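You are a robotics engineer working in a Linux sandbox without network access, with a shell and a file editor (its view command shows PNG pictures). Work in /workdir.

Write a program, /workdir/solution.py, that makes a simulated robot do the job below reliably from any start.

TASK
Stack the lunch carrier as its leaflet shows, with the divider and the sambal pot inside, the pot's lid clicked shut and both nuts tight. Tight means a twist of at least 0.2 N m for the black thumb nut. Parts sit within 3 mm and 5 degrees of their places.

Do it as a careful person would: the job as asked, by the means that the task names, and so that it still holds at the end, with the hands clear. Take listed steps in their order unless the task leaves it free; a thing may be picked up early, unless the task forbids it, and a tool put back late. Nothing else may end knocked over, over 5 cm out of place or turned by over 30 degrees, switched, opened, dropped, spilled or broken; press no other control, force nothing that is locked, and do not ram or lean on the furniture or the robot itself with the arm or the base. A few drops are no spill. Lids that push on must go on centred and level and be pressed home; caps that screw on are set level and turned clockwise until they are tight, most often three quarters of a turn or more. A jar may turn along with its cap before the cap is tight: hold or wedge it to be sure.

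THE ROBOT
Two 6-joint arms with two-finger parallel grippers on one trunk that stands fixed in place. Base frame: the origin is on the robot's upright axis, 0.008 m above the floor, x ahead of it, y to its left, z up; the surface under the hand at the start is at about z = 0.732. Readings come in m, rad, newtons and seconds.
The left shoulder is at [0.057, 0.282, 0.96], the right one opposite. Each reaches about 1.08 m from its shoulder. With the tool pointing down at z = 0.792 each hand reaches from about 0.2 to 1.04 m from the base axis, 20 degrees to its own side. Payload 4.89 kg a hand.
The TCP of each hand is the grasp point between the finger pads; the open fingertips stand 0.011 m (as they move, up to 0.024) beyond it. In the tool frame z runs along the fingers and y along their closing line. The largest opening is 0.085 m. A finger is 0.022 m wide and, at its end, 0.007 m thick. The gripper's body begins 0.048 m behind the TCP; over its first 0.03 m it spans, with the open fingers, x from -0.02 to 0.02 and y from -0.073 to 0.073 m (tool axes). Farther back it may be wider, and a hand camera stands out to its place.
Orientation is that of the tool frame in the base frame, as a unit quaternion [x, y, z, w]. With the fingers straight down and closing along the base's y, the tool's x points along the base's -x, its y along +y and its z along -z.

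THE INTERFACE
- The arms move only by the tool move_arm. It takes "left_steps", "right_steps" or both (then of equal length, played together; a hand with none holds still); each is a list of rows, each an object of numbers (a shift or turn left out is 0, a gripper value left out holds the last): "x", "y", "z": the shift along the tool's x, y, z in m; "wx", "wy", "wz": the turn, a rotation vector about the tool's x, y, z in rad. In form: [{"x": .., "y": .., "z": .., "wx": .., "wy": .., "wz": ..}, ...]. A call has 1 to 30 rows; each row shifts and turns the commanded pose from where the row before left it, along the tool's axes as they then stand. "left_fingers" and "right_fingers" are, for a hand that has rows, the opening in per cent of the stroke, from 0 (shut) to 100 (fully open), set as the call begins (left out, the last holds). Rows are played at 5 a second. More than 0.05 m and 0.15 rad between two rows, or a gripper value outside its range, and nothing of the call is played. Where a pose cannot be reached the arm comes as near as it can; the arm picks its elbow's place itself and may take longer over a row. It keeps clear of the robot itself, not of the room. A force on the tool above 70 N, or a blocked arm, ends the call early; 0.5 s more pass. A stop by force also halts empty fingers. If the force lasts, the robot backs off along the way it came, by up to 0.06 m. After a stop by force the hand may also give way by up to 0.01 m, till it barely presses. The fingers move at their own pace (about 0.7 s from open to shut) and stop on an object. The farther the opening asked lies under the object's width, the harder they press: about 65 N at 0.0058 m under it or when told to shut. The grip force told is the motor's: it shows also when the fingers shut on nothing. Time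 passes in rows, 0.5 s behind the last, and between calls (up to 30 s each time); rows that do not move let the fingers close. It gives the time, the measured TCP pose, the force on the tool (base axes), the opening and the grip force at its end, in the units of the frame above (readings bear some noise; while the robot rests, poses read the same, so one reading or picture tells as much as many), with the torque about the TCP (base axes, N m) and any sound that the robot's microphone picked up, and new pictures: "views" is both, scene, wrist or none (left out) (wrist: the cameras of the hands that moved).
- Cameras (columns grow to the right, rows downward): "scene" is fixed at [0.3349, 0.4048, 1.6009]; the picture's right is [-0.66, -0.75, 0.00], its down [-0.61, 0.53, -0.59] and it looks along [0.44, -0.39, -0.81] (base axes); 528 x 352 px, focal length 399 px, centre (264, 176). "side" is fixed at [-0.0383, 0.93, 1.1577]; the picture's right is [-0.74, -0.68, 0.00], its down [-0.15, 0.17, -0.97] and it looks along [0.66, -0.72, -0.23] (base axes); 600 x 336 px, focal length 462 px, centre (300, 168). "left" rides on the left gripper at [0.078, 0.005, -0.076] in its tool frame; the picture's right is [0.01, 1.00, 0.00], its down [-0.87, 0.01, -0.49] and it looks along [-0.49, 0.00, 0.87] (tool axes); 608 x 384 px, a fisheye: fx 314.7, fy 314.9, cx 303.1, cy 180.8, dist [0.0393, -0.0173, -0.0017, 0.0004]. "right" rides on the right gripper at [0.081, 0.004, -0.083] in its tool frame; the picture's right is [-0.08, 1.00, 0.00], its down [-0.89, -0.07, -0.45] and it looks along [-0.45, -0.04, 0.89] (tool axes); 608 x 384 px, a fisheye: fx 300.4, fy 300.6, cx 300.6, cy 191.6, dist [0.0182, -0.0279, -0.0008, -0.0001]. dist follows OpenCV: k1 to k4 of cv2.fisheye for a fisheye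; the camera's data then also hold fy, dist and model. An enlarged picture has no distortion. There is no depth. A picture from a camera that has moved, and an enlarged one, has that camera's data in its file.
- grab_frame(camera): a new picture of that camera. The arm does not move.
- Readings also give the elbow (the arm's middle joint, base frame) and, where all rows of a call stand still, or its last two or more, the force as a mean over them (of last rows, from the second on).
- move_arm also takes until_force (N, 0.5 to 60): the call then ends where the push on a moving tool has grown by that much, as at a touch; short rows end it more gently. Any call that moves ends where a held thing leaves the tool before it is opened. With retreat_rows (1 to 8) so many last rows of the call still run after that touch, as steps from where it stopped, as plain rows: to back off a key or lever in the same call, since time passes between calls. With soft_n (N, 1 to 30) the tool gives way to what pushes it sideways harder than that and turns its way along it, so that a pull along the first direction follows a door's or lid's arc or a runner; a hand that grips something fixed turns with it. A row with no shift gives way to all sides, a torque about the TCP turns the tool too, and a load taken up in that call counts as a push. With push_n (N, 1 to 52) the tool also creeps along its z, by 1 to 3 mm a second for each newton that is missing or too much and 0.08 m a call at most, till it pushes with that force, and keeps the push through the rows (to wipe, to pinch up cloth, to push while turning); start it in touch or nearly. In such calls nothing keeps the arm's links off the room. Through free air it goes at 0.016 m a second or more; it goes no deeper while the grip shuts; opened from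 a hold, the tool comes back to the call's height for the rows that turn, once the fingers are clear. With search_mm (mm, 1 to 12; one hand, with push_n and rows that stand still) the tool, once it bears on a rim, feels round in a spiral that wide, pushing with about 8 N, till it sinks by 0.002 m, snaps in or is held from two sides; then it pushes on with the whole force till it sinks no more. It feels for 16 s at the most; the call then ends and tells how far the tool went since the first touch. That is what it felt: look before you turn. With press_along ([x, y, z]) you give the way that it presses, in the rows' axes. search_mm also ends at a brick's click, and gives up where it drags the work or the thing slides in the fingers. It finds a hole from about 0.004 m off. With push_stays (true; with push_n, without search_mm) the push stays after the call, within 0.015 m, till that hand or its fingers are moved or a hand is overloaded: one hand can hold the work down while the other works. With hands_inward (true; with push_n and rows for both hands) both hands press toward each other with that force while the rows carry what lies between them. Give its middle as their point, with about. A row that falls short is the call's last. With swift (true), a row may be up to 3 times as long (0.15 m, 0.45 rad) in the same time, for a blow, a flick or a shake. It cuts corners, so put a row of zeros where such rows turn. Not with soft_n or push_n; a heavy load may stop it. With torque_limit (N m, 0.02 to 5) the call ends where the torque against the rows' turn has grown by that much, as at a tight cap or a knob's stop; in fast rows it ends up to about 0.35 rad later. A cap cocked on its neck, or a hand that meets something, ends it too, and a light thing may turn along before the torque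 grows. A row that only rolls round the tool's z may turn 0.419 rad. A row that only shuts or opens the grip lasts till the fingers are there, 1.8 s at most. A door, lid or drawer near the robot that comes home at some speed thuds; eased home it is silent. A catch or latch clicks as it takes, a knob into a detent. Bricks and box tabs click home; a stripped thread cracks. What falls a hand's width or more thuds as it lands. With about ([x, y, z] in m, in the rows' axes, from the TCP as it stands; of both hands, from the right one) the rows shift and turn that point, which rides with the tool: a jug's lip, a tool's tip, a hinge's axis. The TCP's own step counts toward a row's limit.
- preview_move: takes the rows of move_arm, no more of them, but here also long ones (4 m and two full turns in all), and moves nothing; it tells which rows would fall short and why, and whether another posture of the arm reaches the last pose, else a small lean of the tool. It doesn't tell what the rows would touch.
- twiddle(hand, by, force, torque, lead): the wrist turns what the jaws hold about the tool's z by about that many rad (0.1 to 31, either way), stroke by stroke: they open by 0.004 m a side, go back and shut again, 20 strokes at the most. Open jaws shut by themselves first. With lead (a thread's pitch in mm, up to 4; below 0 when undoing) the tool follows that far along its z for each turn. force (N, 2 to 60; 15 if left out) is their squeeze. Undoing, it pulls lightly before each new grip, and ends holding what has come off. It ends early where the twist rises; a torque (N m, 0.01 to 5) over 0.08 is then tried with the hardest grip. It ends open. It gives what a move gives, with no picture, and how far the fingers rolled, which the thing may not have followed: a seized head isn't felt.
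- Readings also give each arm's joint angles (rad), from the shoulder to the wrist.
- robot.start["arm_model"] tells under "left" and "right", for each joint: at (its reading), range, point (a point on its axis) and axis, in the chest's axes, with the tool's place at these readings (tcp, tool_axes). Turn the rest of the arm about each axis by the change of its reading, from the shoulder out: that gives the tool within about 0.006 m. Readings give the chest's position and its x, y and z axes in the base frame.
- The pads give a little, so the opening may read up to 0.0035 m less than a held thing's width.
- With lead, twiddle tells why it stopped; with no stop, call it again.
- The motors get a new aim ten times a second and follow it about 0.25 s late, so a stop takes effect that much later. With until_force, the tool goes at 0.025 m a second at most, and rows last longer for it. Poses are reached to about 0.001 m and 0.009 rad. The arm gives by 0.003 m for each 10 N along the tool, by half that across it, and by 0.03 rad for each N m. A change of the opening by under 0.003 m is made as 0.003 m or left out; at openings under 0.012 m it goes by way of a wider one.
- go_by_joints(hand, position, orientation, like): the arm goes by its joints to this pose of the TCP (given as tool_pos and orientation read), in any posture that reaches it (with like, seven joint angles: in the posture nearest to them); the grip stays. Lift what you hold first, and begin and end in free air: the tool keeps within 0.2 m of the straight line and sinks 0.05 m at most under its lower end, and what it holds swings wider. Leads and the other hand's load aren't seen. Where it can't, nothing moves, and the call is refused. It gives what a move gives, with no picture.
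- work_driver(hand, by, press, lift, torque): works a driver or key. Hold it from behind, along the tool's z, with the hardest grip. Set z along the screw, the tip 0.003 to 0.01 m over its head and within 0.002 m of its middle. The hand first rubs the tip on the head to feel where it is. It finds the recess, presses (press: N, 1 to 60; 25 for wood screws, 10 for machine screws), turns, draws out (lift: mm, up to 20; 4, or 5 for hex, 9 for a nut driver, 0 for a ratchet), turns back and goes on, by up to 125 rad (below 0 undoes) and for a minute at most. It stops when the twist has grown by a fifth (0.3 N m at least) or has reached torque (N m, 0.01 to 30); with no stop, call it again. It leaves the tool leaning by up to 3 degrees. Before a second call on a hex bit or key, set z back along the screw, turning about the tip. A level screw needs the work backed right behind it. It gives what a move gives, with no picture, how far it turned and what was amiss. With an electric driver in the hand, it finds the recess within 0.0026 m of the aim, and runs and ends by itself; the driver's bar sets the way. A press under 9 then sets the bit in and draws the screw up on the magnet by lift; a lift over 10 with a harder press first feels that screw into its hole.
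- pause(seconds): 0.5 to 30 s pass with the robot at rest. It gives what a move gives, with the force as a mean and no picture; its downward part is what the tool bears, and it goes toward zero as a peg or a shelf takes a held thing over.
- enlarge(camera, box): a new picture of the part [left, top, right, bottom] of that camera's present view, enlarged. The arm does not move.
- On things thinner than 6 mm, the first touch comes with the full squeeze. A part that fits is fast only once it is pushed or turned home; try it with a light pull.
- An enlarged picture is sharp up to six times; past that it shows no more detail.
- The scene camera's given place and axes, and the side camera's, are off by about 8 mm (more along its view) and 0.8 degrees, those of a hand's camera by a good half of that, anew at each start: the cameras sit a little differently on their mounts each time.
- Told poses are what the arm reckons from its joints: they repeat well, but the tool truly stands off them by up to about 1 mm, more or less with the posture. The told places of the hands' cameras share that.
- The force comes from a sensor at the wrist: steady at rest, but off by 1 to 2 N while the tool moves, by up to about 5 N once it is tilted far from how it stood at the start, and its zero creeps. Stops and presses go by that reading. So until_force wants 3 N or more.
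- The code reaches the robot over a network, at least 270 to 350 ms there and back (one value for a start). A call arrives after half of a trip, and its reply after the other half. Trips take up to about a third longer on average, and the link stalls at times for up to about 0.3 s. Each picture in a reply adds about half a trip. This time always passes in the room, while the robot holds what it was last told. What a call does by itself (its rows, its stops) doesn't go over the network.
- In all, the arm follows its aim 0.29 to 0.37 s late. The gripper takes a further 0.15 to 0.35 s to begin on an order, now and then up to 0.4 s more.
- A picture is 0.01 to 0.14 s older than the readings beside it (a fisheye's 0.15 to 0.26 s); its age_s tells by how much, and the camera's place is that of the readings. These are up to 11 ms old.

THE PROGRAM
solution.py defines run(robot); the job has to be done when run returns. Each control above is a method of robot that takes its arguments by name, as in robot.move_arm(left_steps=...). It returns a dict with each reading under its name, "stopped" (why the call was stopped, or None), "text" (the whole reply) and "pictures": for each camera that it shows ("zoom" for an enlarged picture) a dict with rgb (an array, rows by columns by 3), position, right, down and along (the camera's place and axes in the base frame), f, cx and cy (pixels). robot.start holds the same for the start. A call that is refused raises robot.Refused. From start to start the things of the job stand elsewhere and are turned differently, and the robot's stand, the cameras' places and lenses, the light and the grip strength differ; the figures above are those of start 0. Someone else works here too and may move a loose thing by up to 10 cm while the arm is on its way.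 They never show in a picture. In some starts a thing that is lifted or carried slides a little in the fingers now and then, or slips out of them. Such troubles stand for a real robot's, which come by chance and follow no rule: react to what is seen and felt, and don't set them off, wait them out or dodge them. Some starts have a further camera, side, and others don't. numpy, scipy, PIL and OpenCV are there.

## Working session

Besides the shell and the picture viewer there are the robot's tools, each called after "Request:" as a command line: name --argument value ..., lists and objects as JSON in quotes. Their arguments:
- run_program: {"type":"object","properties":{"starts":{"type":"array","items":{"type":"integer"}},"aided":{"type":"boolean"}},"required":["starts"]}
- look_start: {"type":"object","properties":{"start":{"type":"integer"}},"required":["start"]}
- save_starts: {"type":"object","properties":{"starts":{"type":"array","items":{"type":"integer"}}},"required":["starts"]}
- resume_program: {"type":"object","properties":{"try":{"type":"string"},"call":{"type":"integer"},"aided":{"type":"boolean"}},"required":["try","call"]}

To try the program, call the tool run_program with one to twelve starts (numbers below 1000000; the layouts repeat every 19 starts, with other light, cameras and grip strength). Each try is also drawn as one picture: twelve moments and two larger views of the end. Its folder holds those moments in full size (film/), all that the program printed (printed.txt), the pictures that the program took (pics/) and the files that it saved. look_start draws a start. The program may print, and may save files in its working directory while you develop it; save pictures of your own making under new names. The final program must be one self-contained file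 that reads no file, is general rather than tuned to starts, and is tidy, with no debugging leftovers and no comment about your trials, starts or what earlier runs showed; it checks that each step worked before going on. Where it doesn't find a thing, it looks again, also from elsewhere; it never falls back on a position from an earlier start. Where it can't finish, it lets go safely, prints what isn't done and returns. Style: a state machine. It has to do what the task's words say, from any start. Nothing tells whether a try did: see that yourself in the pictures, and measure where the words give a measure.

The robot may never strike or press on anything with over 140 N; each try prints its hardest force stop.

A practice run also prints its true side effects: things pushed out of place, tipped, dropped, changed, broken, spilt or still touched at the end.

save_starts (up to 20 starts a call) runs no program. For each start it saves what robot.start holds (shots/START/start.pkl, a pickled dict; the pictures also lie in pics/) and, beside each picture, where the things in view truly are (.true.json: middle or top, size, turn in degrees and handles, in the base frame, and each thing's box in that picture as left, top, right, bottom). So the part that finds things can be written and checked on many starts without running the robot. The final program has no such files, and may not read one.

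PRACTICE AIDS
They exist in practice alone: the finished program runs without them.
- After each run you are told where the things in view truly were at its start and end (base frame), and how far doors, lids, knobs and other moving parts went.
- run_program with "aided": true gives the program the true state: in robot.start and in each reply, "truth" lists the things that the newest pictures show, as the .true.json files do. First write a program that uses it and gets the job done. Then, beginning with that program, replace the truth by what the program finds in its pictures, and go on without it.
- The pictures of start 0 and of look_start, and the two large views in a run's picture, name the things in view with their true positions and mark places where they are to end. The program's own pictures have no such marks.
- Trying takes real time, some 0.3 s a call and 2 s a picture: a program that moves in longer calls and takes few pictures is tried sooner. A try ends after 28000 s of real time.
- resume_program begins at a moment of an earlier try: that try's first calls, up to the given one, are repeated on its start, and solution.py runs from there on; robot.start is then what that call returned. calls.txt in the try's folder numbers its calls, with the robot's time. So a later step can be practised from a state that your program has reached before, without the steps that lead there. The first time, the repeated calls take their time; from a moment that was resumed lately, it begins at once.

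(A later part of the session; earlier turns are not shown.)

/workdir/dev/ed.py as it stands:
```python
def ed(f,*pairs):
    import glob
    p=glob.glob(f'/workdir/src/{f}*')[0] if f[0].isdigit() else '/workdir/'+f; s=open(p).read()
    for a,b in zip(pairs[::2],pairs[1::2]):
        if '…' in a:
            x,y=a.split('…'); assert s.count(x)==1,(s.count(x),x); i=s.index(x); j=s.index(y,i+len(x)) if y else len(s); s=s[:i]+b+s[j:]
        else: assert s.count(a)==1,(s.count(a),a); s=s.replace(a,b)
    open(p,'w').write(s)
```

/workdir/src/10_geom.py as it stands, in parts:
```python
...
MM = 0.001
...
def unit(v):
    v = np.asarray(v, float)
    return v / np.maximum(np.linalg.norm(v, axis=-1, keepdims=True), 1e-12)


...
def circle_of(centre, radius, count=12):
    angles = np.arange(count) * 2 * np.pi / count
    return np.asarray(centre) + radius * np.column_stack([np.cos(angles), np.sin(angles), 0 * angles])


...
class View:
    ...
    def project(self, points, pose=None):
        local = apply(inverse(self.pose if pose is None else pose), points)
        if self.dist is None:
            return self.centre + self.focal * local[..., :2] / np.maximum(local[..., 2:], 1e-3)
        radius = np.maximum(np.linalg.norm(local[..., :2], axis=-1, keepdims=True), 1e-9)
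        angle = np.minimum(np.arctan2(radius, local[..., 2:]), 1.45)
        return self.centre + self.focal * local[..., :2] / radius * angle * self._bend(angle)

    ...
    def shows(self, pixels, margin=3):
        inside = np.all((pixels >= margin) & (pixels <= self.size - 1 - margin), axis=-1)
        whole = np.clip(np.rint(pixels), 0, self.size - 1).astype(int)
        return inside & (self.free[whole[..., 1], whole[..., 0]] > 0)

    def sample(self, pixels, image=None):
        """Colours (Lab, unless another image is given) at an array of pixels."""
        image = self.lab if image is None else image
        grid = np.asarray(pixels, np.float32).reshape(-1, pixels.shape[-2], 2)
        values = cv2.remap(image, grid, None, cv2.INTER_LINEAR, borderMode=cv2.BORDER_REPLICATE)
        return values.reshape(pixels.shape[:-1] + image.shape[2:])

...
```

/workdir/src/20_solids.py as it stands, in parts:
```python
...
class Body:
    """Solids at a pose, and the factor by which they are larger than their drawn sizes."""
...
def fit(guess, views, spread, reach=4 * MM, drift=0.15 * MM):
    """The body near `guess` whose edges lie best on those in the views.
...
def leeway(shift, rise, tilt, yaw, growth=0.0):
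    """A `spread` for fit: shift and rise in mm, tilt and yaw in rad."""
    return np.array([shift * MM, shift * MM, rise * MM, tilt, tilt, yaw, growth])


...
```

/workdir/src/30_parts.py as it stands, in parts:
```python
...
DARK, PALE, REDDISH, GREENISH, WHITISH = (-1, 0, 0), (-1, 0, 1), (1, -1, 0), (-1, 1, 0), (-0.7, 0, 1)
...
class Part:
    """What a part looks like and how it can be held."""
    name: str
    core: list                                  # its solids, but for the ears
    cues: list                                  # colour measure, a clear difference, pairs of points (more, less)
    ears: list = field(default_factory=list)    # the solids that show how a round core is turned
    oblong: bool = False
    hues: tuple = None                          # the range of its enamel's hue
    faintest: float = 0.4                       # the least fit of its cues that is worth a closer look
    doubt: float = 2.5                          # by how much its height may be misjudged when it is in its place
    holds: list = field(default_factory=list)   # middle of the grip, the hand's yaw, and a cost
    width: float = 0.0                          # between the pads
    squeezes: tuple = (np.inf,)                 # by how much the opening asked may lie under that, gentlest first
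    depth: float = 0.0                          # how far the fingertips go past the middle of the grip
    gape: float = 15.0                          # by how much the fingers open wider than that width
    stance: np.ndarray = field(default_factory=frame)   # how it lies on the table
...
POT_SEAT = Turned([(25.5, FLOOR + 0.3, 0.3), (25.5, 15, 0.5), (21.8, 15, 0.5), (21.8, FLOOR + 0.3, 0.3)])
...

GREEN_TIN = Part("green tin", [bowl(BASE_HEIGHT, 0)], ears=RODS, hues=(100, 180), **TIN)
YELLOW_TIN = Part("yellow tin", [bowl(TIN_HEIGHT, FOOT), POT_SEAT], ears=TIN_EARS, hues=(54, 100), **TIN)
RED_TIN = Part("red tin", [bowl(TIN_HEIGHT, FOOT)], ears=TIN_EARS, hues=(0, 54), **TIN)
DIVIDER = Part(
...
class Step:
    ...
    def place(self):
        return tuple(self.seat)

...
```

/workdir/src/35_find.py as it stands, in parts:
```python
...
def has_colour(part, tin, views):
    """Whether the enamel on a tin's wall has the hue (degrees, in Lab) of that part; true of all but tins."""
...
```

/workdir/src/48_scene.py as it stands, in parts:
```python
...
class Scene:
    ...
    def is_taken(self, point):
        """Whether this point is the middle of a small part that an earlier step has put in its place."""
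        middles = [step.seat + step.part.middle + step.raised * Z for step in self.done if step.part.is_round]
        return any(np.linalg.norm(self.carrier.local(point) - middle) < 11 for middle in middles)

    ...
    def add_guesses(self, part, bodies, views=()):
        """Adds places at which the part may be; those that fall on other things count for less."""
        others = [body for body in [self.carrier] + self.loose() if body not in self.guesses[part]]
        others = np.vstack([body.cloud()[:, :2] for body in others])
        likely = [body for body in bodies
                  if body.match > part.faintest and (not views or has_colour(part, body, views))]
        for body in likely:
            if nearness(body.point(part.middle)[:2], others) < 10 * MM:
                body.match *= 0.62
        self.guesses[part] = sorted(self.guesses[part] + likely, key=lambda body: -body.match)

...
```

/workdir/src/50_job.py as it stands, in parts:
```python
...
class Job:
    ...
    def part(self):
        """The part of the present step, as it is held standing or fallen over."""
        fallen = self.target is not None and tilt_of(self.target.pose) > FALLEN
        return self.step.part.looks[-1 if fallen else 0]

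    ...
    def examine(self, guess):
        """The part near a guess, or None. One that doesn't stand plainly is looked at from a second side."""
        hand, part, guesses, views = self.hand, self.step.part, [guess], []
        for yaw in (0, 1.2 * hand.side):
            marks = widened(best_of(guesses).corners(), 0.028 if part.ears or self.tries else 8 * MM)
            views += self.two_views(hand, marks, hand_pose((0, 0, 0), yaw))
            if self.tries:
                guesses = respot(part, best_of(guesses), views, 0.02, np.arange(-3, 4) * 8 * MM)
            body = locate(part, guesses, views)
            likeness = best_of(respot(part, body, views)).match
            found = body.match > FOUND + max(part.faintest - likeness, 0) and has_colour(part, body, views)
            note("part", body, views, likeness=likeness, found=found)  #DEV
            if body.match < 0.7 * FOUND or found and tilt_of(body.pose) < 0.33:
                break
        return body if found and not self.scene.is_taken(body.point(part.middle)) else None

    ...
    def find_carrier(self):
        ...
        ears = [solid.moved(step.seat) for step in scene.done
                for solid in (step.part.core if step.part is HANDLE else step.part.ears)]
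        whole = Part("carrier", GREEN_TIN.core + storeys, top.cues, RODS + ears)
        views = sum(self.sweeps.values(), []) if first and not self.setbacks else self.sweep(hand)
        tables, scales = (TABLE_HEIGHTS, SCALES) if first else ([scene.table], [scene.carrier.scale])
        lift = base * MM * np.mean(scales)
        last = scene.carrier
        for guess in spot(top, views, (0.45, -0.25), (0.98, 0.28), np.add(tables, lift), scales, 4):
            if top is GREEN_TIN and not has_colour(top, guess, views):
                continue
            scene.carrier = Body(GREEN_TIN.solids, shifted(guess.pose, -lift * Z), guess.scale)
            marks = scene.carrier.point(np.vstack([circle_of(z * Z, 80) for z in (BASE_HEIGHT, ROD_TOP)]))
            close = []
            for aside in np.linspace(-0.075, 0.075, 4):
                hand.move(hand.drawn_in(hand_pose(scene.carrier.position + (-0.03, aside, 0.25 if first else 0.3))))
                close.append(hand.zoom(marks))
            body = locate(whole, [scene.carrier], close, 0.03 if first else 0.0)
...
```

```bash
cd /workdir && . dev/env && python - <<'E'
from ed import ed
ed('35','def has_colour(…def pictured_tins','''def colour_fit(part, tin, views):
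    """How well, from 0 to 1, the enamel on a tin's wall suits that part; its white inside tells the colour cast."""
    if part.redness is None or not views:
        return 1.0
    wall = tin.point(np.vstack([circle_of(z * Z, 62.3, 120) for z in range(14, 48, 3)]))
    mouth = tin.point(np.vstack([circle_of(part.height * Z, radius, 24) for radius in (30, 40, 50)]))
    outward = unit((wall - tin.position) * [1, 1, 0])
    total = weight = 1e-9
    for view in views:
        pixels, inside = view.project(wall), view.project(mouth)
        if view.shows(inside).sum() > 10:
            white = np.median(view.sample(inside[view.shows(inside)], view.rgb), axis=0)
            tints = np.log((view.sample(pixels, view.rgb) + 12.0) / (white + 12)) @ REDDISH
            facing = np.maximum(np.sum(outward * unit(view.eye - wall), axis=1) - 0.1, 0)
            weights = view.shows(pixels) * (facing * tints) ** 2
            total, weight = total + weights @ tints, weight + weights.sum()
    return max(1 - abs(total / weight - np.clip(total / weight, *part.redness)) / 0.2, 0.0)


def is_right_tin(part, tin, views):
    """Whether a loose tin has the pot's seat if that part has it, and a colour that may be its; true of other parts."""
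    if part.redness is None:
        return True
    seat = fit(Body([POT_SEAT], tin.pose, tin.scale), views, leeway(0.5, 0.5, 0, 0), 1.5 * MM)
    return (seat.match > 0.18) == (POT_SEAT in part.core) and colour_fit(part, tin, views) > 0


''')
ed('30',"    hues: tuple = None                          # the range of its enamel's hue","    redness: tuple = None                       # the range of a tin's enamel in the measure REDDISH",
'hues=(100, 180)','redness=(-np.inf, -0.15)','hues=(54, 100)','redness=(0.05, 0.3)','hues=(0, 54)','redness=(0.42, np.inf)')
ed('48','''    def is_taken(self, point):…        return any(''','''    def is_taken(self, part, body):
        """Whether a body that looks like this part is one that an earlier step has put in its place."""
        middles = [step.seat + step.part.middle + step.raised * Z
                   for step in self.done if bool(step.part.ears) == bool(part.ears)]
        point = body.point(part.middle)
''',
'''        likely = [body for body in bodies
                  if body.match > part.faintest and (not views or has_colour(part, body, views))]
''','''        for body in bodies:
            body.match *= colour_fit(part, body, views)
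        likely = [body for body in bodies if body.match > part.faintest]
''')
ed('50','and has_colour(part, body, views)','and is_right_tin(part, body, views)','is_taken(body.point(part.middle))','is_taken(part, body)',
'not has_colour(top, guess, views)','colour_fit(top, guess, views) < 0.5')
E
ls runs/025_start105/pics | grep png | sort -n | sed -n '58,84p' | tr '\n' ' ' | sed 's/_zoom.png//g'
```

```text
162 166 168 170 176 178 180 181 184 191 193 204 206 211 213 215 220 222 224 225 228 234 236 237 240 246 248 
```

```bash
cd /workdir && . dev/env; wc -l src/*.py; ls dev
```

```text
   184 src/10_geom.py
   258 src/20_solids.py
    52 src/22_hand_shape.py
    88 src/25_calib.py
   220 src/30_parts.py
   202 src/35_find.py
   196 src/40_hand.py
   267 src/45_plan.py
    96 src/48_scene.py
   702 src/50_job.py
  2265 total
DC.json
DD.json
DH.json
DL.json
DN.json
DO.json
DP.json
DT.json
base0.py
both.py
build.py
collect.py
ed.py
env
fake.py
fallen.py
fallen_poses.pkl
fingers.pkl
hand0.py
harness.py
leaf.json
learn.py
lg
lib.py
mont.py
mounts.pkl
nt.py
runs.py
sb
shapes_p.py
show.py
sift_mounts.pkl
sm.py
t_fallen.py
t_hold.py
t_hue.py
t_leaf.py
t_load.py
t_loc.py
t_loc2.py
t_loc3.py
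t_mc.py
t_plan.py
t_plan2.py
t_right.py
t_scale.py
t_spot.py
t_upright.py
tq.py
tr.py
truth.json
truth0.py
unused.py
x_drop.py
x_fall.py
x_nut1.py
x_prev.py
x_relay.py
x_retest.py
x_room.py
x_truth.py
```

```bash
cd /workdir && . dev/env; cat src/50_job.py
```

```text
# ---------------------------------------------------------------- the job

TABLE_HEIGHTS = (0.73, 0.745)
SCALES = (0.93, 0.97, 1.01, 1.05)
STATIONS = [(0.5, 0.36), (0.76, 0.32), (0.5, 0.06), (0.68, 0.04)]
FOUND = 0.55        # the share of its edges that a thing has to show to be recognised,
CONFIRMED = 0.45    # the share that will do for a part where it is expected,
STILL_THERE = 0.3   # and for the whole stack, many of whose edges are faint
PATIENCE = 12       # setbacks in one step before the job is given up
NEAR_SEAT = 2.5     # mm over its seat from which on a nut may come down at any stroke
OVERRUN = 4.0       # mm of thread past its seat after which a nut is taken to be turning idly
RELAY = 1.5         # what it costs, in the planners' terms, to set a part down for the other hand
STRAINED = 2.0      # the cost of turning a nut past which the carrier is drawn nearer
NUDGE = 0.08        # rad: the steps in which a nut is tightened


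class State(Enum):
    CALIBRATE = auto()
    FIND_CARRIER = auto()
    READ_LEAFLET = auto()
    DRAW_NEAR = auto()
    SEARCH = auto()
    FIND_PART = auto()
    PICK = auto()
    LIFT = auto()
    DRAG = auto()
    PASS_ON = auto()
    HAND_OVER = auto()
    INSPECT = auto()
    CARRY = auto()
    ALIGN = auto()
    INSERT = auto()
    RELEASE = auto()
    PRESS = auto()
    REACH_NUT = auto()
    STEADY = auto()
    RUN_DOWN = auto()
    TIGHTEN = auto()
    LET_UP = auto()
    CHECK = auto()
    SET_DOWN = auto()
    FINISH = auto()
    GIVE_UP = auto()
    END = auto()


def widened(points, by):
    middle = points.mean(axis=0)
    return points + by * unit(points - middle)


def is_tight(twists):
    return any(np.sum(np.greater(twists, twist)) >= count for twist, count in TIGHT.items())


class Job:
    """Each state is the method of the same name; it returns the next state or raises a Setback."""

    def __init__(self, robot):
        self.robot = robot
        self.hands = {name: Hand(robot, name) for name in ("left", "right")}
        self.scene = Scene()
        self.setbacks = Counter()
        self.interrupted = State.READ_LEAFLET
        self.sweeps = {}
        self.carrier_views = []
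        self.target = self.rest = self.seat = None
        self.stroke = self.hold = None
        self.relayed = False

    @property
    def tries(self):
        """How often the present step has been set back."""
        return self.setbacks[len(self.scene.done)]

    @property
    def step(self):
        return self.scene.to_do[0]

    @property
    def hand(self):
        return self.hands[self.step.hand]

    @property
    def part(self):
        """The part of the present step, as it is held standing or fallen over."""
        fallen = self.target is not None and tilt_of(self.target.pose) > FALLEN
        return self.step.part.looks[-1 if fallen else 0]

    def other(self, hand):
        return self.hands["left" if hand.name == "right" else "right"]

    def size(self, millimetres):
        return millimetres * MM * self.scene.carrier.scale

    def run(self, state=State.CALIBRATE):
        while state is not State.END:
            enter(self, state)  #DEV
            try:
                state = getattr(self, state.name.lower())()
            except Setback as setback:
                state = self.recover(state, setback)
            except self.robot.Refused as refusal:
                state = self.recover(state, Setback(refusal))

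    def recover(self, state, setback):
        print(f"{state.name.lower()}: {setback}")
        log("SETBACK", setback)  #DEV
        self.setbacks[len(self.scene.done)] += 1
        if state in (State.FINISH, State.GIVE_UP):
            return State.END
        lost = self.hand.load and not self.hand.grips_something
        if lost:
            self.hand.load = None
        self.stroke = None
        if self.tries > PATIENCE:
            return State.GIVE_UP
        if self.hold is not None:
            return State.LET_UP
        if setback.state is State.FIND_CARRIER:
            self.interrupted = state
        return State.SEARCH if lost else setback.state or state

    # ---- moves and looks that several states use

    def travel(self, hand, goal, **options):
        hand.move(*route(hand, goal, self.scene.cloud()), **options)

    def park(self, hand):
        home = hand_pose((0.44, SIDE_ROOM[hand.name] * hand.side, 1.05))
        if gap(hand.pose, home)[0] > 0.02:
            self.travel(hand, home, rest=0)

    def make_room(self, hand):
        self.park(self.other(hand))

    def sweep(self, hand):
        """Pictures of this hand's side of the table; after each setback they are taken from other places."""
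        self.make_room(hand)
        change = 0.07 * np.sin(2.2 * self.setbacks.total())
        views = []
        for x, y in STATIONS:
            station = hand_pose((x - abs(change) / 2, (y + change) * hand.side, 1.045), 6 * change)
            self.travel(hand, hand.kept_in(station))
            views.append(hand.look())
        return views

    def two_views(self, hand, marks, facing=hand_pose((0, 0, 0))):
        views = []
        for pose in viewpoints(hand, marks, facing, self.scene.cloud(), 0.22):
            self.travel(hand, pose)
            views += screened([hand.zoom(widened(marks, 6 * MM))], [hand.held] if hand.load else [])
        return views

    def examine(self, guess):
        """The part near a guess, or None. One that doesn't stand plainly is looked at from a second side."""
        hand, part, guesses, views = self.hand, self.step.part, [guess], []
        for yaw in (0, 1.2 * hand.side):
            marks = widened(best_of(guesses).corners(), 0.028 if part.ears or self.tries else 8 * MM)
            views += self.two_views(hand, marks, hand_pose((0, 0, 0), yaw))
            if self.tries:
                guesses = respot(part, best_of(guesses), views, 0.02, np.arange(-3, 4) * 8 * MM)
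            body = locate(part, guesses, views)
            likeness = best_of(respot(part, body, views)).match
            found = body.match > FOUND + max(part.faintest - likeness, 0) and is_right_tin(part, body, views)
            note("part", body, views, likeness=likeness, found=found)  #DEV
            if body.match < 0.7 * FOUND or found and tilt_of(body.pose) < 0.33:
                break
        return body if found and not self.scene.is_taken(part, body) else None

    def measure_carrier(self, hand, facing, added=()):
        scene = self.scene
        self.carrier_views = views = self.two_views(hand, scene.stack_marks(), facing)
        stack = fit(scene.stack(added, but=self.step), views, leeway(4, 1.5, 0, 0.04), 5 * MM)
        stack = polish(stack, views, leeway(2, 1, 0, 0.02))
        note("stack", stack, views)  #DEV
        if stack.match < STILL_THERE:
            raise Setback("the carrier isn't where it was", State.FIND_CARRIER)
        scene.carrier = scene.carrier.at(stack.pose)

    def measure_load(self, views):
        """Finds how the part lies in the fingers; tells how far that is from how it was thought to lie."""
        hand, before = self.hand, self.hand.held
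        held = in_fingers(self.part, before, hand.pose, hand.opening, views)
        note("load", held, views, twist_of=inverse(hand.pose) @ held.pose @ inverse(hand.load.pose))  #DEV
        if held.match < CONFIRMED or not hand.grips_something:
            raise Setback(f"the {self.step.part.name} isn't in the fingers as it should be", State.SET_DOWN)
        hand.load = held.at(inverse(hand.pose) @ held.pose)
        return np.linalg.norm(held.corners() - before.corners(), axis=1).max()

    def over_seat(self, height):
        """The tool's pose that holds the part so many millimetres over its seat."""
        return shifted(self.seat, self.size(height) * Z) @ inverse(self.hand.load.pose)

    def seat_cost(self, hand):
        """What it costs this hand to seat the part, as a function of how that lies in its fingers."""
        cloud = self.scene.stack().cloud()
        return lambda in_hand: best_seat(hand, self.step, self.scene.carrier, in_hand, cloud)[0]

    def choose_grip(self):
        """The tool's pose for taking the part; notes where the part is set down if it can't be used as it is."""
        hand, part, body, scene = self.hand, self.part, self.target, self.scene
        cloud, places, other = scene.cloud(but=body), scene.free_places(body), self.other(hand)
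        self.rest, self.relayed = body.pose, False
        if part is self.step.part:
            cost, grip = best_grip(hand, part, body, scene.table, cloud, self.seat_cost(hand))
            if cost > RELAY:
                relay = best_relay(hand, other, part, body, places, scene.table, cloud, self.seat_cost(other))
                log("relay", cost, relay[0])  #DEV
                if relay[0] + RELAY < cost:
                    (cost, grip, self.rest), self.relayed = relay, True
        elif part is DIVIDER.fallen:
            cost, grip = best_grip(hand, part, body, scene.table, cloud)
        else:
            cost, grip, self.rest = best_righting(hand, part, body, places, scene.table, cloud)
        log("grip", cost, None if grip is None else np.r_[hand_yaw(grip), np.arctan2(-grip[2, 0], -grip[2, 2]), self.rest[:3, 3], tilt_of(self.rest)])  #DEV
        if cost == np.inf:
            raise Setback(f"there is no room to take the {part.name}", State.DRAG if self.tries else State.SEARCH)
        return grip

    def choose_seat(self):
        scene, step = self.scene, self.step
        _, yaw = best_seat(self.hand, step, scene.carrier, self.hand.load.pose, scene.stack().cloud())
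        log("seat", _, yaw)  #DEV
        self.seat = upright(scene.carrier.point(step.seat), yaw_of(scene.carrier.pose) + yaw)

    def look_at_seat(self, proud):
        """Measures the carrier and the part set on it, which may stand so far (mm) over its seat.

        After a setback it looks from another side."""
        hand, step, scene = self.hand, self.step, self.scene
        diagonal = wrap(yaw_of(scene.carrier.pose) + np.pi / 4, np.pi / 2)
        facing = hand_pose((0, 0, 0), diagonal - np.copysign(np.pi / 2, diagonal) * (self.tries % 2))
        self.make_room(hand)
        self.measure_carrier(hand, facing, [] if proud else step.solids)
        views = screened(self.carrier_views, [scene.stack(but=step)])
        self.seat = upright(scene.carrier.point(step.seat), yaw_of(scene.carrier.pose))
        rough, fine = leeway(3, 3, 0.05, 0.05), leeway(2, 2, 0.03, 0.02)
        if step.part is DIVIDER:    # its ends are hidden in the slots
            rough[1] = fine[1] = 0
        guess = Body(step.part.solids, self.seat, scene.carrier.scale)
        starts = [guess.at(shifted(self.seat, by * MM * Z)) for by in np.arange(0, proud + 7, 3)]
        body = polish(best_of(fit(start, views, rough) for start in starts), views, fine)
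        note("check", body, views, twist_of=inverse(self.seat) @ body.pose)  #DEV
        return body

    def sits(self, body, proud):
        """Whether the part is in its place, or no more than so many millimetres over it."""
        off = inverse(self.seat) @ body.pose
        angle = tilt_of(off) if self.step.part.is_round else gap(self.seat, body.pose)[1]
        doubt = self.step.part.doubt
        return (body.match > CONFIRMED and np.linalg.norm(off[:2, 3]) < 3 * MM and angle < 0.07
                and -doubt < off[2, 3] / MM < proud + doubt)

    def seated_part(self, proud):
        """The part in its place. If two looks show that it isn't, it has to be taken again."""
        for _ in range(2):
            body = self.look_at_seat(proud)
            if self.sits(body, proud):
                self.step.raised = (self.step.part is NUT) * (body.position[2] - self.seat[2, 3]) / self.size(1)
                return body
            self.setbacks[len(self.scene.done)] += 1
        raise Setback(f"the {self.step.part.name} isn't in its place",
                      State.SEARCH if self.step.action == "fit" else State.REACH_NUT)

    def let_go(self):
        hand, part = self.hand, self.part
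        hand.set_fingers(max(self.size(part.width) + SLACK * MM, 14 * MM))
        hand.load = None
        hand.move(hand.pose @ frame(-self.size(2 * part.depth + 12) * Z), stride=8 * MM, rest=0)

    def keep_steady(self):
        """Keeps up the other hand's push on the lid; it is harder after each setback."""
        hand, holder = self.hand, self.other(self.hand)
        if hand.reply["time"] > holder.reply["time"]:
            holder.read(hand.reply)
        if not holder.bear_down(20 + 2 * self.tries):
            raise Setback("the steadying hand has lost the lid")

    def swing_back(self, turned):
        """Lets go of the nut and returns to where the stroke begins."""
        hand = self.hand
        if not hand.grips_something:
            raise Setback("the nut has left the fingers")
        hand.swing(self.stroke, -turned, self.size(NUT.width) + SLACK * MM)
        if gap(hand.pose, self.stroke.start)[0] > MM:
            hand.move(self.stroke.start)
        self.step.raised -= PITCH * turned / (2 * np.pi)

    # ---- states

    def calibrate(self):
        for hand in self.hands.values():
            if hand.name in self.sweeps:
                continue
            sweep, views, station = self.sweep(hand), [], at_height(hand.pose, 1.01)[:3, 3]
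            pads, tool = View(hand.enlarged(apply(hand.pose, [(0, -0.058, -0.01), (0, 0.058, -0.01)]))), hand.pose
            for yaw in (-0.55, -1.6, 1.6, 0.55):
                hand.move(hand_pose(station, yaw))
                views.append(hand.zoom(apply(hand.pose, circle_of((-0.06, 0, 0.25), 0.17))))
            mount = calibrate(views + sweep, Level(station - 0.3, station + 0.3, 0.75, 0.7 * MM), pads, tool)
            if mount is None:
                raise Setback(f"the {hand.name} camera's place couldn't be measured")
            hand.mount, self.sweeps[hand.name] = mount, sweep
            for view in sweep:
                view.pose = view.told @ mount
        return State.FIND_CARRIER

    def find_carrier(self):
        scene, first = self.scene, self.scene.carrier is None
        hand = self.other(self.hand) if self.hand.load else self.hand
        top, base = scene.top_storey()
        storeys = [solid.moved(step.seat) for step in scene.done if step.part.ears for solid in step.part.core]
        ears = [solid.moved(step.seat) for step in scene.done
                for solid in (step.part.core if step.part is HANDLE else step.part.ears)]
        whole = Part("carrier", GREEN_TIN.core + storeys, top.cues, RODS + ears)
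        views = sum(self.sweeps.values(), []) if first and not self.setbacks else self.sweep(hand)
        tables, scales = (TABLE_HEIGHTS, SCALES) if first else ([scene.table], [scene.carrier.scale])
        lift = base * MM * np.mean(scales)
        last = scene.carrier
        for guess in spot(top, views, (0.45, -0.25), (0.98, 0.28), np.add(tables, lift), scales, 4):
            if top is GREEN_TIN and colour_fit(top, guess, views) < 0.5:
< truncated lines 325-422 >
...grip)[0] > 6 * MM * fallen:
            self.scene.bumps.append(hand.touch_points())
            hand.move(before)
            raise Setback(f"the fingers met something on the way to the {part.name}", State.FIND_PART)
        if not hand.grip(self.size(part.width), part.squeezes, 3.0 if self.tries else 2.2):
            self.let_go()
            raise Setback(f"the fingers missed the {part.name}", State.FIND_PART)
        in_hand = inverse(hand.pose) @ near.pose
        hand.load, hand.heard = near.at(flat_in_pads(in_hand) if part is DIVIDER else in_hand), ""
        self.scene.guesses[self.step.part].pop(0)
        return State.LIFT

    def lift(self):
        hand, part = self.hand, self.part
        hand.move(shifted(hand.pose, (self.target.position[2] + APPROACH - hand.held.position[2]) * Z), stride=0.01)
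        self.measure_load([hand.zoom(widened(hand.held.corners(), 8 * MM))])
        if part is not self.step.part:
            raise Setback(f"the {part.name} has to be righted",
                          State.HAND_OVER if part is DIVIDER.fallen else State.SET_DOWN)
        return State.PASS_ON if self.relayed else State.INSPECT

    def drag(self):
        """Bears with shut fingers on a part that can't be taken where it lies, and draws it into the open."""
        hand, body, scene = self.hand, self.target, self.scene
        tool, way = best_drag(hand, body, scene.table, scene.cloud(but=body))
        scene.bumps = []
        log("drag", way, None if tool is None else tool[:3, 3])  #DEV
        if tool is None:
            raise Setback(f"the fingers can't get at the {self.part.name}", State.SEARCH)
        self.travel(hand, shifted(tool, 0.02 * Z), width=0)
        if hand.feel((shifted(tool, -(np.ptp(body.corners()[:, 2]) + 5 * MM) * Z), 3 * MM)) and hand.bear_down(5):
            hand.feel((shifted(hand.pose, way - 1.5 * MM * Z), 4 * MM), force=12.0)
            body.pose = shifted(body.pose, (hand.pose - tool)[:3, 3] * [0.8, 0.8, 0])
        hand.move(shifted(hand.pose, APPROACH * Z), stride=0.01, rest=0)
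        return State.FIND_PART

    def pass_on(self):
        """Sets the part down for the other hand, which gets at its seat better."""
        self.set_down()
        self.step.hand = self.other(self.hand).name
        return State.FIND_PART

    def hand_over(self):
        """A divider that lay flat has been taken by its edges; the other hand takes it by its faces and goes on."""
        giver, taker, scene = self.hand, self.other(self.hand), self.scene
        self.make_room(giver)
        offer, grip = best_meeting(giver, taker, scene.table, scene.cloud(), self.seat_cost(taker))
        if offer is None:
            raise Setback("the hands can't meet", State.SET_DOWN)
        hold = inverse(offer @ giver.load.pose) @ grip
        self.travel(giver, offer)
        self.measure_load([giver.zoom(widened(giver.held.corners(), 8 * MM))])
        grip = giver.held.pose @ hold
        log("meeting", hand_yaw(offer), hand_yaw(grip), six(hold))  #DEV
        way_in = [grip @ frame(-back * Z) for back in (0.12, APPROACH)]
        taker.move(*way_in, width=self.size(DIVIDER.width) + DIVIDER.gape * MM)
        if taker.feel((grip, 5 * MM)) or not taker.grip(self.size(DIVIDER.width), DIVIDER.squeezes):
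            taker.move(way_in[0], width=DIVIDER.gape * MM)
            giver.read(taker.reply)
            raise Setback("the other hand missed the divider", State.SET_DOWN)
        taker.load = giver.held.at(flat_in_pads(inverse(taker.pose) @ giver.held.pose))
        self.let_go()
        self.step.hand = taker.name
        self.rest = frame(foot_of(self.target), (hand_pose((0, 0, 0)) @ taker.load.pose)[:3, :3])
        self.target = self.target.at(self.rest)
        giver.move(giver.pose @ frame(-0.08 * Z), rest=0)
        self.make_room(taker)
        return State.INSPECT

    def inspect(self):
        """The divider is edge-on to the camera of the hand that holds it, so the other hand looks at its face."""
        if self.step.part is not DIVIDER:
            return State.CARRY
        hand, other = self.hand, self.other(self.hand)
        self.travel(hand, hand_pose((0.56, 0.08 * hand.side, 1.04)), rest=0)
        marks = widened(hand.held.corners(), 15 * MM)
        facing = hand_pose((0, 0, 0), hand.side * np.pi / 2, 0.7)
        sight = other.bracket[:3, 3] + 0.3 * unit([-0.35, 0, 1])
        other.move(shifted(facing, marks.mean(axis=0) - apply(facing, sight)))
        hand.read(other.reply)
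        views = screened([other.zoom(marks)], [Body(hand.blocks(hand.opening), hand.pose)])
        self.park(other)
        starts = [hand.pose @ frame(by * MM * Z) @ turn(angle * Y) @ hand.load.pose
                  for by in (0, 8) for angle in np.linspace(-0.4, 0.4, 9)]
        held = best_of(fit(hand.held.at(start), views, np.array([0, 5 * MM, 5 * MM, 0.08, 0, 0, 0]), 6 * MM)
                       for start in starts)
        note("inspect", held, views, twist_of=inverse(hand.held.pose) @ held.pose)  #DEV
        hand.load = held.at(inverse(hand.pose) @ held.pose)
        self.measure_load([hand.zoom(widened(hand.held.corners(), 8 * MM))])
        return State.CARRY

    def carry(self):
        self.make_room(self.hand)
        self.choose_seat()
        self.measure_carrier(self.hand, self.over_seat(0))
        self.choose_seat()
        return State.ALIGN

    def align(self):
        hand, step, scene = self.hand, self.step, self.scene
        self.measure_load([hand.zoom(widened(hand.held.corners(), 8 * MM))])
        self.travel(hand, hand.drawn_in(self.over_seat(ROD_TOP + 16 - step.seat[2])), rest=0)
        hand.move(self.over_seat(step.entry + 12), stride=0.015)
        views = [hand.zoom(widened(np.vstack([hand.held.corners(), hand.held.corners() - 0.025 * Z]), 6 * MM))]
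        if self.measure_load(views) > 3 * MM:
            raise Setback(f"the {step.part.name} has slid in the fingers")
        others = [scene.on_carrier([solid for solid in scene.stack().solids if solid not in step.host])]
        views = screened(screened(views, [hand.held]) + self.carrier_views, others)
        host = polish(scene.on_carrier(step.host), views, leeway(1.5, 1, 0, 0.01))
        note("host", host, views, moved=(host.position - scene.carrier.position) / MM)  #DEV
        one = fit(host, views[:1], leeway(1.5, 0, 0, 0.003), 1.5 * MM)  #DEV
        note("host1", one, views[:1], moved=(one.position - host.position) / MM)  #DEV
        if host.match < CONFIRMED:
            raise Setback("the carrier isn't where it was", State.CARRY)
        yaw = yaw_of(hand.held.pose)
        if not step.part.is_round:
            yaw += wrap(yaw_of(host.pose) - yaw, np.pi)
        self.seat = upright(host.point(step.seat), yaw)
        return State.INSERT

    def insert(self):
        """Lowers the part into its place by feel; a nut that lands on the rod's tip is tried close by."""
        hand, step, aim = self.hand, self.step, self.seat
        legs = [(step.entry + 2, 2)] + [(step.entry - 6, 2), (6, 5)] * (step.entry > 20)
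        legs.append((-1 if step.part is POT else -6, 2))
        around = np.vstack([circle_of(0, 0.8 * MM, 6)[[0, 2, 4, 1, 3, 5]], circle_of(0, 1.5 * MM, 10)])
        hand.move(self.over_seat(step.entry + 9), self.over_seat(step.entry + 5))
        for aside in [np.zeros(3)] + list(around) * (step.part is NUT):
            clear = at_height(hand.pose, self.over_seat(step.entry + 3.5)[2, 3])
            self.seat = shifted(aim, aside)
            hand.feel((clear, 3 * MM), *[(self.over_seat(height), stride * MM) for height, stride in legs])
            height = (hand.held.position[2] - self.seat[2, 3]) / self.size(1)
            log("inserted", height, six(inverse(aim) @ hand.held.pose))  #DEV
            if height < step.proud + step.part.doubt + 1 or not hand.grips_something:
                return State.RELEASE
        note("stopped", hand.held, [hand.zoom(widened(hand.held.corners(), 20 * MM))])  #DEV
        hand.move(self.over_seat(max(height, step.entry) + 12), stride=5 * MM)
        raise Setback(f"the {step.part.name} was stopped {height:.0f} mm over its seat", State.INSPECT)

    def release(self):
        self.let_go()
        return State.PRESS if self.step.part is ORANGE_LID else State.CHECK

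    def press(self):
        """Presses the middle of the pot's lid with the shut fingers, harder and harder until it clicks."""
        def clicked():
            return "snap" in hand.heard or "click" in hand.heard

        hand, yaw = self.hand, hand_yaw(self.hand.pose)
        lid = self.seated_part(self.step.proud)
        hand.set_fingers(0)
        top = hand_pose(lid.point(CAP_HEIGHT * Z) + fingertip(0) * Z, yaw)
        self.travel(hand, shifted(top, 0.02 * Z))
        free, pushes = hand.force[2], 0
        hand.feel((shifted(top, -5 * MM * Z), 2 * MM))
        while not clicked() and hand.force[2] - free < 56 and pushes < 20:
            hand.play([{"z": MM}] * 3)
            pushes += 1
        hand.play([{"z": -3 * MM}] * (pushes + 7))
        if not clicked():
            raise Setback("the pot's lid didn't click")
        return State.CHECK

    def reach_nut(self):
        """Chooses which hand turns the nut and which steadies the carrier, and sets the fingers round the nut."""
        step, stack = self.step, self.scene.stack(but=self.step)
        _, turner, stroke, hold = best_turning(self.hands.values(), stack, step.seat)
        if turner is None:
            raise Setback("there is no room to turn the nut", State.FIND_CARRIER)
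        step.hand = turner
        hand = self.hand
        hand.set_fingers(self.size(NUT.width) + SLACK * MM)
        seen = self.seated_part(step.proud).position
        error = np.r_[(seen + self.seat[:3, 3])[:2] / 2, self.seat[2, 3]] - stack.point(step.seat)
        self.stroke, self.hold = stroke.moved(error), shifted(hold, error)
        log("stroke", hand.name, stroke.angle, hand_yaw(stroke.start), stroke.lean, "hold", hand_yaw(hold), np.pi - tilt_of(hold))  #DEV
        self.travel(hand, hand.drawn_in(shifted(self.stroke.start, 0.035 * Z)), rest=0)
        hand.move(shifted(self.stroke.start, 0.025 * Z))
        if hand.feel((self.stroke.start, 3 * MM)):
            raise Setback("the fingers met something on the way to the nut")
        return State.STEADY

    def steady(self):
        """The other hand comes down on the green lid, so that the carrier can't turn along with the nut."""
        holder, over = self.other(self.hand), shifted(self.hold, 0.015 * Z)
        holder.move(holder.kept_in(over @ frame(-0.12 * Z), wrist_of(over)), width=0, rest=0)
        holder.move(over @ frame(-0.04 * Z), over, stride=0.02)
        if not holder.feel((shifted(self.hold, -8 * MM * Z), 3 * MM)):
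            raise Setback("the steadying hand didn't find the lid")
        return State.RUN_DOWN

    def run_down(self):
        """Turns the nut stroke by stroke until it resists, slowly near its seat; to start it, it stops short."""
        hand, step, stroke = self.hand, self.step, self.stroke
        starting = step.action == "start"
        while step.raised > (NEAR_SEAT if starting else -OVERRUN):
            self.keep_steady()
            free = hand.twist_about(stroke.axis)
            stopped = hand.swing(stroke, stroke.angle, 0, 0.41 if step.raised > NEAR_SEAT else 0.07, torque_limit=0.35)
            resists = stopped or hand.twist_about(stroke.axis) - free > SNUG
            log("tq", hand.twist_about(stroke.axis) - free + 9 * stopped, hand.borne, self.other(hand).borne)  #DEV
            self.swing_back(stroke.angle_of(hand.pose) if stopped else stroke.angle)
            if resists:
                return State.LET_UP if starting else State.TIGHTEN
            if np.linalg.norm(hand.borne[:2]) > 4:
                raise Setback("the nut has drifted against the open fingers")
        if not starting:
            raise Setback("the nut turns without coming down")
        return State.LET_UP

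    def tighten(self):
        """Nudges the nut on, and reads the twist that it bears at rest, until it is tight."""
        hand, stroke, twists = self.hand, self.stroke, []
        while self.step.raised > -OVERRUN:
            free, turned = hand.twist_about(stroke.axis), 0.0
            while turned + NUDGE <= stroke.angle and not is_tight(twists):
                self.keep_steady()
                if hand.swing(stroke, NUDGE, None if turned else 0):
                    raise Setback("the nut has jammed or left the fingers")
                twists.append(hand.twist_about(stroke.axis) - free)
                turned += NUDGE
                log("tq", twists[-1], hand.borne, self.other(hand).borne)  #DEV
            self.swing_back(turned)
            if is_tight(twists):
                return State.LET_UP
            if max(twists[-3:]) < SNUG / 2:
                return State.RUN_DOWN
        raise Setback("the nut doesn't get tight")

    def let_up(self):
        hand, holder = self.hand, self.other(self.hand)
        hold, self.hold = self.hold, None
        if self.stroke is None:
            hand.set_fingers(self.size(NUT.width) + SLACK * MM)
        if gap(holder.pose, hold)[0] < 0.06:
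            over = shifted(holder.pose, 0.025 * Z)
            holder.move(over, stride=8 * MM, rest=0)
            holder.move(over @ frame(-0.04 * Z), holder.kept_in(over @ frame(-0.12 * Z), wrist_of(over)), rest=0)
        hand.move(shifted(hand.pose, 0.025 * Z), stride=8 * MM, rest=0)
        return State.CHECK if self.stroke else State.REACH_NUT

    def check(self):
        step, scene = self.step, self.scene
        self.seated_part(step.proud if step.part is NUT and step.action != "tighten" else 0)
        scene.done.append(scene.to_do.pop(0))
        self.target, scene.bumps = None, []
        if not scene.to_do:
            return State.FINISH
        return State.FIND_PART if self.step.action == "fit" else State.REACH_NUT

    def set_down(self):
        """Sets the part down on the table, to take it anew."""
        hand = self.hand
        pose = self.rest @ inverse(hand.load.pose)
        self.make_room(hand)
        self.travel(hand, shifted(pose, APPROACH * Z))
        hand.feel((shifted(pose, -4 * MM * Z), 3 * MM))
        body = hand.held
        body.match = 1.0
        self.let_go()
        self.scene.add_guesses(self.step.part, [body])
        return State.FIND_PART

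    def finish(self):
        for hand in self.hands.values():
            self.park(hand)
        return State.END

    def give_up(self):
        print("not done:", ", ".join(f"{step.action} the {step.part.name}" for step in self.scene.to_do))
        if self.hold is not None:
            self.let_up()
        if self.hand.load:
            self.set_down()
        for hand in self.hands.values():
            hand.set_fingers(hand.opening + SLACK * MM)
        return State.FINISH


def run(robot):
    Job(robot).run()
```

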